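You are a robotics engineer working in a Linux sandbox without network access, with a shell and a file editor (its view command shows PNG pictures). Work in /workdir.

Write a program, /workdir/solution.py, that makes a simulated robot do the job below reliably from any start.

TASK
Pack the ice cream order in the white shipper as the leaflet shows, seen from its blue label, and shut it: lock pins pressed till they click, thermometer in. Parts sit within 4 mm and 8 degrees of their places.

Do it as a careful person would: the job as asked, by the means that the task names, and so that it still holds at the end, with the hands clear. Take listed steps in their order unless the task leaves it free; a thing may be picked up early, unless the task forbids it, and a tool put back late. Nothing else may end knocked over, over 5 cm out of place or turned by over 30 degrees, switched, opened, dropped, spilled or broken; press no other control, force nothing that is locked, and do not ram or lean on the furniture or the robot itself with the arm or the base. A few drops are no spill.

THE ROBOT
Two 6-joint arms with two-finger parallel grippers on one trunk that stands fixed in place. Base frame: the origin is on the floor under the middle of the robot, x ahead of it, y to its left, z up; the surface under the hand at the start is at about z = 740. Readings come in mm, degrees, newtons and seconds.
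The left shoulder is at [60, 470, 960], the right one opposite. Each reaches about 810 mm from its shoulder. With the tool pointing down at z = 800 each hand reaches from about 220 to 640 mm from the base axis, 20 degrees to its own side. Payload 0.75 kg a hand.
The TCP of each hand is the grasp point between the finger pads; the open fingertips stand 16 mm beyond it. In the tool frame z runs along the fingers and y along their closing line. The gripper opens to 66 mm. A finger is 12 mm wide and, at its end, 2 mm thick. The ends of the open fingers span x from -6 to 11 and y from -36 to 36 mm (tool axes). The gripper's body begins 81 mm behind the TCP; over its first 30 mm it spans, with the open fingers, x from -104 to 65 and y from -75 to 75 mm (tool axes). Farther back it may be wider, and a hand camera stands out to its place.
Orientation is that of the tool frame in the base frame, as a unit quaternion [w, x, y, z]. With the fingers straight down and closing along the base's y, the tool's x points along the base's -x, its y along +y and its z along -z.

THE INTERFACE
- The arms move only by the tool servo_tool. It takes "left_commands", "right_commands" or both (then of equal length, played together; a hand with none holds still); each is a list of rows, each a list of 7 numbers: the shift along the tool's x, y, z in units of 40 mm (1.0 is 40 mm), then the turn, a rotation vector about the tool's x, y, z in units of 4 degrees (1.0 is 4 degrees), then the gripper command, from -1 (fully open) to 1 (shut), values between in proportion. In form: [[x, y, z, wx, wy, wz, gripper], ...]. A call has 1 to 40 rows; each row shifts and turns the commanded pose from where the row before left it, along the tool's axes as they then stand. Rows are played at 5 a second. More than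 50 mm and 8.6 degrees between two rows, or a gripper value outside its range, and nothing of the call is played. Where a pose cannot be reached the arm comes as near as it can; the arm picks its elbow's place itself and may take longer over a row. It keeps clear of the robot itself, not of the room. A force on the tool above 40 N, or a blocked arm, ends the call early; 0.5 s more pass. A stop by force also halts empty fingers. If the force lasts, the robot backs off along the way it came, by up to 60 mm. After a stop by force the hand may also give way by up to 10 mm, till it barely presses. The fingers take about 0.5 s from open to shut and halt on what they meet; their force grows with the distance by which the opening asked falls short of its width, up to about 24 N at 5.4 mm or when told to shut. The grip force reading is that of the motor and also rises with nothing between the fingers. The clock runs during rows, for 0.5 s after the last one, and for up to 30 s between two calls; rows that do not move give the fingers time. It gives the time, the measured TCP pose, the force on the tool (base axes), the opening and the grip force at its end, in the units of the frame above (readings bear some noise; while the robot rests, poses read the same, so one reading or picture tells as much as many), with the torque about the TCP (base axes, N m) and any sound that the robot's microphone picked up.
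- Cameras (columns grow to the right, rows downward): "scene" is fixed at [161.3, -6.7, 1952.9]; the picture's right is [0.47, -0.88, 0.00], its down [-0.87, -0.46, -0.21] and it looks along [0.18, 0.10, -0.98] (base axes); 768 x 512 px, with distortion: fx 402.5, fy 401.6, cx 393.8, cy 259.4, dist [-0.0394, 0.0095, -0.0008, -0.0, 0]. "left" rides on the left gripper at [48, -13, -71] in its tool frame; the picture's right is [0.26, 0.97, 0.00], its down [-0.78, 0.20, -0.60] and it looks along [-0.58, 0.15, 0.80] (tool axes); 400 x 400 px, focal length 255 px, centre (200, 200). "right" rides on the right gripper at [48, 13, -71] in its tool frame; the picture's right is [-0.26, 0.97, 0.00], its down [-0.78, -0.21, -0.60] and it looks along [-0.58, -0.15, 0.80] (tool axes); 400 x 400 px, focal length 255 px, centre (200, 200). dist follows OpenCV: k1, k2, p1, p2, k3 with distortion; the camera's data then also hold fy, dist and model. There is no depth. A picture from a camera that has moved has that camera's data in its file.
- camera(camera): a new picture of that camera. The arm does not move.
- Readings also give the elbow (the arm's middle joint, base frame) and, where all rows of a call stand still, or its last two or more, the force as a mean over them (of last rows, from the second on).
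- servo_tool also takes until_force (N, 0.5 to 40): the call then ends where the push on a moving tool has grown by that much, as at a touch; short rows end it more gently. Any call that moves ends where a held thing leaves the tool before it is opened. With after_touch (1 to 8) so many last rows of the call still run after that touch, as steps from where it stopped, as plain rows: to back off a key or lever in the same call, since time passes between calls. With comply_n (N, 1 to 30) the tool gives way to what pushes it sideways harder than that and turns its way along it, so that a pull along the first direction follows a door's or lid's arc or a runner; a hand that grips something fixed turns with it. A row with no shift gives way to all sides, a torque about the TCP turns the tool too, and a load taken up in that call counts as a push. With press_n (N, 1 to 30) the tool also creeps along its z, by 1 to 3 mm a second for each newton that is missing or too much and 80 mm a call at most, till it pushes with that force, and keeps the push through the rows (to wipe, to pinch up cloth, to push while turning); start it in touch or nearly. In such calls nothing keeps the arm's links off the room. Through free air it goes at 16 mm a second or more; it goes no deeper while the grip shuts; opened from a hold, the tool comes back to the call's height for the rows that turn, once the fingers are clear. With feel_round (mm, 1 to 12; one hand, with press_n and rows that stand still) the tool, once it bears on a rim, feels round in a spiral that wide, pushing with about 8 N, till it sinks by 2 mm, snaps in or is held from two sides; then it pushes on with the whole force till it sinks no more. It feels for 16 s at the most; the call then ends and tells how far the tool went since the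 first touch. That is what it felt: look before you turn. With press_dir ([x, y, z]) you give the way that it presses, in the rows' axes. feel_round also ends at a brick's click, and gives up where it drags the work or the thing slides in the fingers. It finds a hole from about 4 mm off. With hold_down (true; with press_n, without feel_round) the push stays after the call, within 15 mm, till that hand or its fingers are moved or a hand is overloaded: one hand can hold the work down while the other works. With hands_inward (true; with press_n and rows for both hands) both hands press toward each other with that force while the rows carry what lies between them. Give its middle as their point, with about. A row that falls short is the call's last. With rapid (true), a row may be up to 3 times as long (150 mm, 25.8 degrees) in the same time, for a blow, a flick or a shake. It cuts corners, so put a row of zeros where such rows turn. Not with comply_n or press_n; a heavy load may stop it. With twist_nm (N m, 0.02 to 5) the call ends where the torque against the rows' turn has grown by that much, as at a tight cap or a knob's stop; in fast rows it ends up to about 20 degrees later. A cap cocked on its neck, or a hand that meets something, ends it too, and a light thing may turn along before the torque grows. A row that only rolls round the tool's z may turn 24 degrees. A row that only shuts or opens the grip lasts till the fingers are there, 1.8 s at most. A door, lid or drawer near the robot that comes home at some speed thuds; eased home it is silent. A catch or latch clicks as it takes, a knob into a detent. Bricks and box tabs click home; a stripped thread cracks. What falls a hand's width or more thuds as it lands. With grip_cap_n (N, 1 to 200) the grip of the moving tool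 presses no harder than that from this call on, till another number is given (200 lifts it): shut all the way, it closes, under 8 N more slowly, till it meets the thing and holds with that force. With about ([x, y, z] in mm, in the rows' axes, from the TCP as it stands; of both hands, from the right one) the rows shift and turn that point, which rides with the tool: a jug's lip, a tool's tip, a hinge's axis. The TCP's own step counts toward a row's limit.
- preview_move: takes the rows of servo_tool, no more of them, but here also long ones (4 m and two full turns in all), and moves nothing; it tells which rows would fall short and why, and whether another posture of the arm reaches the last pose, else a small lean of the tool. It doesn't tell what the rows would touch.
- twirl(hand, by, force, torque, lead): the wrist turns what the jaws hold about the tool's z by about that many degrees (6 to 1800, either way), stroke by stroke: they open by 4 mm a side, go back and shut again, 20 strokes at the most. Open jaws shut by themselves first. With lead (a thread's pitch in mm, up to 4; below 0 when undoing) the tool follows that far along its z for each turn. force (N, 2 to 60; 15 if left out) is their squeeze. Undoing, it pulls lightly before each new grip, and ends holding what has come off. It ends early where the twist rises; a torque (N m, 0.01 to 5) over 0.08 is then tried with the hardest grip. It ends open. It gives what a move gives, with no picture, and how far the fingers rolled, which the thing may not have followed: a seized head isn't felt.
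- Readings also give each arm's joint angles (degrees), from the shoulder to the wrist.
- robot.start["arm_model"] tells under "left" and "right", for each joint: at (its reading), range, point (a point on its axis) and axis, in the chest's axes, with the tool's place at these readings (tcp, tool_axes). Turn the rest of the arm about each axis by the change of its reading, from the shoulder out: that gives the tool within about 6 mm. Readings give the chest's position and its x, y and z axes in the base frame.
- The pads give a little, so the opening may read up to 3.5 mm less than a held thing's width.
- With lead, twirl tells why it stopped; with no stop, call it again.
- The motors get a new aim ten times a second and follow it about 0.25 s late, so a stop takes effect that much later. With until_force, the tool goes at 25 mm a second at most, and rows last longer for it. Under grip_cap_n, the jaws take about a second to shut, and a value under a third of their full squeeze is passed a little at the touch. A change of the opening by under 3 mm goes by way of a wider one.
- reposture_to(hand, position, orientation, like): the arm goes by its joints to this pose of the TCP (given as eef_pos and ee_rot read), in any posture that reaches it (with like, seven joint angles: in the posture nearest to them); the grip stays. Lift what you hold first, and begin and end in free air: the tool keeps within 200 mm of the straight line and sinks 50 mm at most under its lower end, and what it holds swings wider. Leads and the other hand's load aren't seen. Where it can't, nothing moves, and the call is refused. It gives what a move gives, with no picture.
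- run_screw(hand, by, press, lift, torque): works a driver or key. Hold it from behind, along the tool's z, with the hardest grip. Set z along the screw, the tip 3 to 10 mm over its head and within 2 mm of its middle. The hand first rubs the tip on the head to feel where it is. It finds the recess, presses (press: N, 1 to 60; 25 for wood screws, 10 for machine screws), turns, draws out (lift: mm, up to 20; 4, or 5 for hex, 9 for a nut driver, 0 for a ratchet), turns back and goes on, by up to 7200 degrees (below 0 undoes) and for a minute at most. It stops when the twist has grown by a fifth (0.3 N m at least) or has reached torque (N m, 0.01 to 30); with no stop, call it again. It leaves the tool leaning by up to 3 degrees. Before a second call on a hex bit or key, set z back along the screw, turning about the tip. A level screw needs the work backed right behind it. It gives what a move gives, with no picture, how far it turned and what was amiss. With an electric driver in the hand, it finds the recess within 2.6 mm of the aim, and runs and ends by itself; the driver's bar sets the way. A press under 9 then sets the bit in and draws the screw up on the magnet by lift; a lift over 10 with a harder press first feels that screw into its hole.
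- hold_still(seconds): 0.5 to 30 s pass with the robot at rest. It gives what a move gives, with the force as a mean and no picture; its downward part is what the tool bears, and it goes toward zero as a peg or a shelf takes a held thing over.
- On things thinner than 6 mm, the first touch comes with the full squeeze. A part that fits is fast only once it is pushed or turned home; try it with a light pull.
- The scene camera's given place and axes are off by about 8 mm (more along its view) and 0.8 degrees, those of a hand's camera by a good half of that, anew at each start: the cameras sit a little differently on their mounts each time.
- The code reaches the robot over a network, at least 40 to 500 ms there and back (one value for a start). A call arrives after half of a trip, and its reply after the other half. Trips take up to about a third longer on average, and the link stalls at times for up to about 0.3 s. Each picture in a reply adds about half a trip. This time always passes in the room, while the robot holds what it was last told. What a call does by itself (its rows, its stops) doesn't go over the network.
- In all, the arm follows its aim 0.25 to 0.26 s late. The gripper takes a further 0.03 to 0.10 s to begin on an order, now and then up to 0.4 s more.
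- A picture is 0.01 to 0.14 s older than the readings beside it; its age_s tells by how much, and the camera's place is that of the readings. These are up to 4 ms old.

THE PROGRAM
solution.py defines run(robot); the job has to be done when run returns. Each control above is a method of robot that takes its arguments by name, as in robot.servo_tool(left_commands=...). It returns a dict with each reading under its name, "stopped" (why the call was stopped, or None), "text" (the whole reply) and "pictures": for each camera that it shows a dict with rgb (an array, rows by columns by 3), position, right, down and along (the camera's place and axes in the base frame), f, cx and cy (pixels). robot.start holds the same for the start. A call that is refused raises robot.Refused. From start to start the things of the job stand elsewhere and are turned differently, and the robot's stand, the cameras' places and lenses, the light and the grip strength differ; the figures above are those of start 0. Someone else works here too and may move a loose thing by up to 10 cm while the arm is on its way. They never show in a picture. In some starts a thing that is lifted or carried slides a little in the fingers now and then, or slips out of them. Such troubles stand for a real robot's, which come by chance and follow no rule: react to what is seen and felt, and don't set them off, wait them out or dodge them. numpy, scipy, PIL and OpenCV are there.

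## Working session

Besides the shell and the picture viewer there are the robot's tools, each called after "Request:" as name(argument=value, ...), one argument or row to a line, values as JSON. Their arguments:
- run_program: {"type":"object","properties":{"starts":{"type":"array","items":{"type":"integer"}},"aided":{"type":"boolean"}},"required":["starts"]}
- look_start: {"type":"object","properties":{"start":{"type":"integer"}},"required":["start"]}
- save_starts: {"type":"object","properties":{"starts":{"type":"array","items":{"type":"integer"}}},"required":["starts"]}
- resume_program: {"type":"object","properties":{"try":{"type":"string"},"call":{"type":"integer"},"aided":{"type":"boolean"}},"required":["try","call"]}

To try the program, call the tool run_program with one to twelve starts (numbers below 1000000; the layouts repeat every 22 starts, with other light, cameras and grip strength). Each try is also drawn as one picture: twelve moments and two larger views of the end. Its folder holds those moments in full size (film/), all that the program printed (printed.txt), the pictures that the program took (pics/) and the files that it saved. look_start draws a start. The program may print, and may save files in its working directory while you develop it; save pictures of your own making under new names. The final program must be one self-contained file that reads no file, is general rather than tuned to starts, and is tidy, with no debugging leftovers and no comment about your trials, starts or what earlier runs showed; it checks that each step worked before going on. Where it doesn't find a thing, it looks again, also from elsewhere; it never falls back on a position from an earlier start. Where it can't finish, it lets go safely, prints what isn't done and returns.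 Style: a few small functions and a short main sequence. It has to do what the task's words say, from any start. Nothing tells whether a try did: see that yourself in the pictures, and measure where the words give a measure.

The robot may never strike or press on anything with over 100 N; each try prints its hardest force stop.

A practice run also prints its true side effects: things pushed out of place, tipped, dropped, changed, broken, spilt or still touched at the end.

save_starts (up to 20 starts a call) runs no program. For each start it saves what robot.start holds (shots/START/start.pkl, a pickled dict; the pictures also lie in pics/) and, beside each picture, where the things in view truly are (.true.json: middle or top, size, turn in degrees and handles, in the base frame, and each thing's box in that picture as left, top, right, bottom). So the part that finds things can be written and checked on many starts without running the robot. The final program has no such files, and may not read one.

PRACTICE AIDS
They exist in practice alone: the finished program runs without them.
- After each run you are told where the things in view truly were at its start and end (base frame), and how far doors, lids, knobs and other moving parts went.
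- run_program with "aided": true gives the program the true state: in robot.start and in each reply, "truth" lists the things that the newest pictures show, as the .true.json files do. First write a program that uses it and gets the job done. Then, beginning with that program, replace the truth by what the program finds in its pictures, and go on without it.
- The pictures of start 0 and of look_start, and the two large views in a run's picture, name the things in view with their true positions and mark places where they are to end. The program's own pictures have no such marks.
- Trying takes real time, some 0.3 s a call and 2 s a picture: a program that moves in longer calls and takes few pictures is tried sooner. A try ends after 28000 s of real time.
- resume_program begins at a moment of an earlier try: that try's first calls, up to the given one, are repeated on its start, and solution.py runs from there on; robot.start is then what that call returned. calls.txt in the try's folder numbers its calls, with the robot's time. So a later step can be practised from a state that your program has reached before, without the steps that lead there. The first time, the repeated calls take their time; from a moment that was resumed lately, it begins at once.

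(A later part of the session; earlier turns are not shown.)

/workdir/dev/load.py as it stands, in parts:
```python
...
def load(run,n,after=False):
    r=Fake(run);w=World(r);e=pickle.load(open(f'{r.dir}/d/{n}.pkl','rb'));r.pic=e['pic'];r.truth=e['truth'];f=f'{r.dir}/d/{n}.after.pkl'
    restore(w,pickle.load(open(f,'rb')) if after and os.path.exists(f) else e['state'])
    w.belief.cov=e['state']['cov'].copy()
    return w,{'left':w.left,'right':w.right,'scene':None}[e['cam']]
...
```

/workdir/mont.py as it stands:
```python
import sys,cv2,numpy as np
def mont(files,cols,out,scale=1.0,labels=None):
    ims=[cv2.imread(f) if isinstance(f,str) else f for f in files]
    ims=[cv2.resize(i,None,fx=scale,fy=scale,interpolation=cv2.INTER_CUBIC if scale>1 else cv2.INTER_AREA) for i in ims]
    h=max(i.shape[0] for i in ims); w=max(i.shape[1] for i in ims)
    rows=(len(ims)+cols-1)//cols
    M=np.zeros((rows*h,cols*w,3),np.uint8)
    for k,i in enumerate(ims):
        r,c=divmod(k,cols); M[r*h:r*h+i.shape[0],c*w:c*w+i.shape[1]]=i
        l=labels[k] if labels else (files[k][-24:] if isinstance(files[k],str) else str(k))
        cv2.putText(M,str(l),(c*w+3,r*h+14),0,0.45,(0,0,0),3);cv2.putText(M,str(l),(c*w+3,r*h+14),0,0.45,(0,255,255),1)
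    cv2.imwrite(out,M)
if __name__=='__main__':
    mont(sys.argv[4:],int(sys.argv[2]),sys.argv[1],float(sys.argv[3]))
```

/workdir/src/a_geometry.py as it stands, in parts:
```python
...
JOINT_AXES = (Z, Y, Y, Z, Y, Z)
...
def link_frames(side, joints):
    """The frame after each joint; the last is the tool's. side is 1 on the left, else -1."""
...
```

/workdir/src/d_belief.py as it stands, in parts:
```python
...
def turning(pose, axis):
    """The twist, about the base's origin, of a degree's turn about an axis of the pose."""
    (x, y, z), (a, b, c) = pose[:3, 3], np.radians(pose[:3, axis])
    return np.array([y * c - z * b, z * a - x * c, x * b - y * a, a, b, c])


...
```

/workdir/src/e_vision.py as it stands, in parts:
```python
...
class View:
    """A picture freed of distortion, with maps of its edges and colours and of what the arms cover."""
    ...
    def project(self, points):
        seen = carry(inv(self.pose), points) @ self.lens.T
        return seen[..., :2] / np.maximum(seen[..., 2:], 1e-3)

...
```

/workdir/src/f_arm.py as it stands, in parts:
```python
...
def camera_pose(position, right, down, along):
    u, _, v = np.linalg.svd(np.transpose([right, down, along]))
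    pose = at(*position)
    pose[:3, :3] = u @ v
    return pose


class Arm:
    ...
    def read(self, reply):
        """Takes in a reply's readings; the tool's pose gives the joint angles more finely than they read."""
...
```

```bash
cd /workdir && cat > dev/k.py <<'EOF'
exec(open('/workdir/dev/load.py').read())
for run in glob.glob('runs/016*'):
    rows=[];side=1
    for qc,q,F,M in pickle.load(open(f'{run}/log.pkl','rb')):
        fr=link_frames(side,q);P=fr[-1]
        tw=np.array([turning(f,a)*(-side if a==Z else 1) for f,a in zip(fr,JOINT_AXES)])*180/np.pi
        F=np.array(F);M=np.array(M)+np.cross(P[:3,3]/1000,F)
        tau=tw[:,:3]@F/1000+tw[:,3:]@M
        rows.append(np.r_[qc-q,tau,F,P[:3,3]])
    rows=np.array(rows);print(run)
    print(rows[:14].round(1))
    for j in range(6):
        A=np.c_[rows[:,6+j],np.ones(len(rows))];c=np.linalg.lstsq(A,rows[:,j],rcond=None)[0]
        print(j,c,'Nm/rad',-57.3/c[0],'res',np.std(A@c-rows[:,j]),'range',np.ptp(rows[:,j]))
EOF
python dev/k.py
```

```text
runs/016_start7
[[  0.   -0.5  -0.2  -0.1  -0.5  -0.1   0.2  -0.4   0.    0.1   0.3   0.   -0.6  -0.5   1.4 558.4 560.1 792.8]
 [  0.    0.5  -0.   -0.   -0.6  -0.2  -0.   -5.4  -2.2   0.    0.3  -0.   -2.2  -0.3  11.9 562.2 561.  792.6]
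 [  0.    1.5   0.1   0.   -0.8  -0.2   0.1  -8.5  -1.8   0.    1.4  -0.   -9.8  -2.   20.4 565.5 561.8 792.5]
 [  0.    2.5   0.3   0.   -0.9  -0.3  -0.1 -10.9  -2.6   0.    1.5  -0.  -11.7  -2.   25.8 569.5 562.5 792.2]
 [  0.1   3.6   0.3   0.1  -0.5  -0.4  -0.2 -15.4  -4.7   0.    1.3   0.  -13.6  -2.2  34.8 574.2 563.9 792. ]
 [ -0.5   3.6   0.2  -0.1  -0.4  -0.5   1.3 -14.4  -3.8   0.3   1.5  -0.  -14.5  -5.2  32.7 575.3 564.  792.2]
 [ -0.9   3.6   0.2  -0.3  -0.2  -0.6   2.4 -13.9  -3.3   0.7   1.7   0.  -14.8  -7.4  32.1 576.3 564.6 792.3]
 [  0.6   3.2   1.    0.3  -0.6   0.1  -1.6 -16.9  -6.7  -0.4   0.4  -0.1  -9.7   1.4  36.  576.3 564.7 792.2]
 [  0.2   0.3   0.3  -1.   -0.8   1.2  -0.1  -0.6  -0.   -0.1   0.3  -0.   -0.7   0.    2.2 383.4 660.8 794.1]
 [  0.2   1.4   0.3  -1.   -1.    1.2  -0.3  -5.1  -1.5  -0.1   1.    0.   -3.4  -1.3  16.2 385.8 662.2 791.2]
 [  0.2   2.8   0.4  -1.   -1.6   1.2  -0.5 -10.6  -2.8  -0.2   2.    0.   -8.   -3.2  33.1 388.6 664.1 791. ]
 [ -0.    0.4  -0.    0.9  -0.7  -0.8   0.2  -1.3   0.9  -0.    0.8  -0.   -5.3  -2.4   4.2 584.3 680.4 794.2]
 [ -0.    1.4   0.    0.9  -0.5  -0.9   0.1  -4.2  -0.9   0.1   0.4  -0.   -5.2  -2.1   9.4 587.6 681.8 793.8]
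 [  0.    2.3  -0.    0.   -0.2  -0.1   0.2  -8.3  -2.6   0.3   0.3  -0.   -7.7  -3.3  17.3 591.4 683.5 793.8]]
0 [-0.35  0.03] Nm/rad 161.83298253126426 res 0.11342710359288416 range 1.9147154082741427
1 [-0.24 -0.01] Nm/rad 237.64989372461648 res 0.5692223720879507 range 4.630463492864742
2 [-0.16 -0.19] Nm/rad 363.5291936712714 res 0.21166637979529626 range 2.1802760270574595
3 [-0.17 -0.09] Nm/rad 329.62803090749054 res 0.4501975901636919 range 1.9406249130695927
4 [-0.34 -0.16] Nm/rad 169.08385101188085 res 0.40515406250196884 range 2.5340356836579367
5 [-1.07 -0.04] Nm/rad 53.753131521328484 res 0.5523216796147096 range 2.0868339151793194
runs/016_start29
[[ -0.   -0.5  -0.2   0.1  -0.8  -0.2  -0.1   0.2   1.6  -0.1   1.1  -0.   -4.9  -0.6   1.6 558.4 559.3 792.7]
 [ -0.    0.5  -0.    0.2  -0.5  -0.2   0.4  -4.7  -1.    0.1   0.9  -0.   -5.1  -1.6  11.5 563.6 560.3 792.5]
 [  0.    1.5   0.2   0.1  -0.5  -0.2   0.1  -9.3  -3.1   0.    0.8  -0.   -6.8  -1.4  21.  567.8 561.4 792.2]
 [  0.    2.6   0.2   0.1  -0.5  -0.3  -0.1 -12.1  -4.1  -0.    0.9  -0.   -8.9  -1.4  27.  571.2 562.2 792.1]
 [ -0.    3.6   0.3   0.2  -0.5  -0.3  -0.  -14.6  -4.   -0.    1.6  -0.  -14.3  -2.4  33.4 575.4 562.7 792.3]
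 [ -0.5   3.6   0.1  -0.   -0.4  -0.5   0.9 -13.8  -3.4   0.3   1.6   0.  -14.7  -4.5  31.7 576.1 563.1 792.1]
 [ -0.9   3.7   0.   -0.2  -0.2  -0.5   2.7 -13.3  -3.5   0.7   1.4   0.  -13.1  -7.6  30.2 577.1 563.8 792.5]
 [  0.2   0.9  -0.1  -0.5  -0.6   1.    0.   -0.9  -1.   -0.   -0.2  -0.    1.5   0.9   2.1 383.  660.5 795.4]
 [  0.3   1.7   0.   -0.7  -0.8   1.2   0.   -5.2  -2.   -0.    0.7   0.   -1.8  -1.1  15.6 385.1 661.8 791.1]
 [  0.2   3.2   0.   -0.6  -1.3   1.2  -0.1 -10.3  -2.5  -0.1   2.1   0.   -7.9  -4.3  32.7 387.9 663.3 790.9]
 [ -0.    0.5  -0.    0.1  -0.2  -0.2  -0.1  -1.1  -0.8   0.1  -0.1  -0.    0.7   0.6   2.  585.9 679.9 794.5]
 [ -0.    1.4  -0.1  -0.1   0.   -0.2   0.2  -5.4  -1.8   0.2   0.2  -0.   -4.3  -2.   11.3 589.  681.2 793.9]
 [ -0.    2.4  -0.1  -0.2  -0.1  -0.2   0.1  -7.7  -2.1   0.2   0.4  -0.   -8.1  -3.2  16.5 591.5 682.4 793.8]
 [ -0.    3.3  -0.1  -0.   -0.   -0.6  -0.3 -10.7  -3.5   0.3   0.2  -0.  -10.   -3.3  22.  594.8 684.4 793.6]]
0 [-0.33 -0.02] Nm/rad 175.23219685774566 res 0.12257264801842922 range 1.8848256482816428
1 [-0.27 -0.09] Nm/rad 216.21242553743454 res 0.6482225895393438 range 4.816682983976079
2 [-0.16 -0.36] Nm/rad 359.3713282338255 res 0.28590185416443603 range 2.441365817290361
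3 [-0.55 -0.1 ] Nm/rad 104.29493782881094 res 0.2818023105890133 range 0.9912384780505259
4 [-0.3  -0.04] Nm/rad 187.96455502607347 res 0.39463140679929526 range 2.2731300282048217
5 [ 0.23 -0.01] Nm/rad -249.74031407859013 res 0.48876212839746064 range 1.7662518391320567
```

```bash
cd /workdir
cat > dev/leaf.py <<'EOF'
exec(open('/workdir/dev/load.py').read())
ims=[];lab=[]
for s in range(24):
    st=pickle.load(open(f'shots/{s}/start.pkl','rb'));p=st['pictures']['scene']
    T=json.load(open(f'shots/{s}/pics/000_scene.true.json'))['things'];L=[t for t in T if 'long' in t['name']][0]['centre']
    class C: pose=camera_pose(*(p[k] for k in ("position","right","down","along")))
    v=View(p,C,[]);c=v.project(np.array([[803+L[0]-356,440+L[1]-190,860.]]))[0]
    rgb=cv2.undistort(np.ascontiguousarray(p['rgb']),v.lens,np.array(p['dist'],float))
    ims.append(cv2.resize(cv2.getRectSubPix(rgb[:,:,::-1].copy(),(170,150),tuple(c)),None,fx=2,fy=2,interpolation=cv2.INTER_CUBIC));lab.append(str(s))
mont(ims,6,'/workdir/tmp/a.png',1,lab)
EOF
python dev/leaf.py
```

```text
(no output)
```

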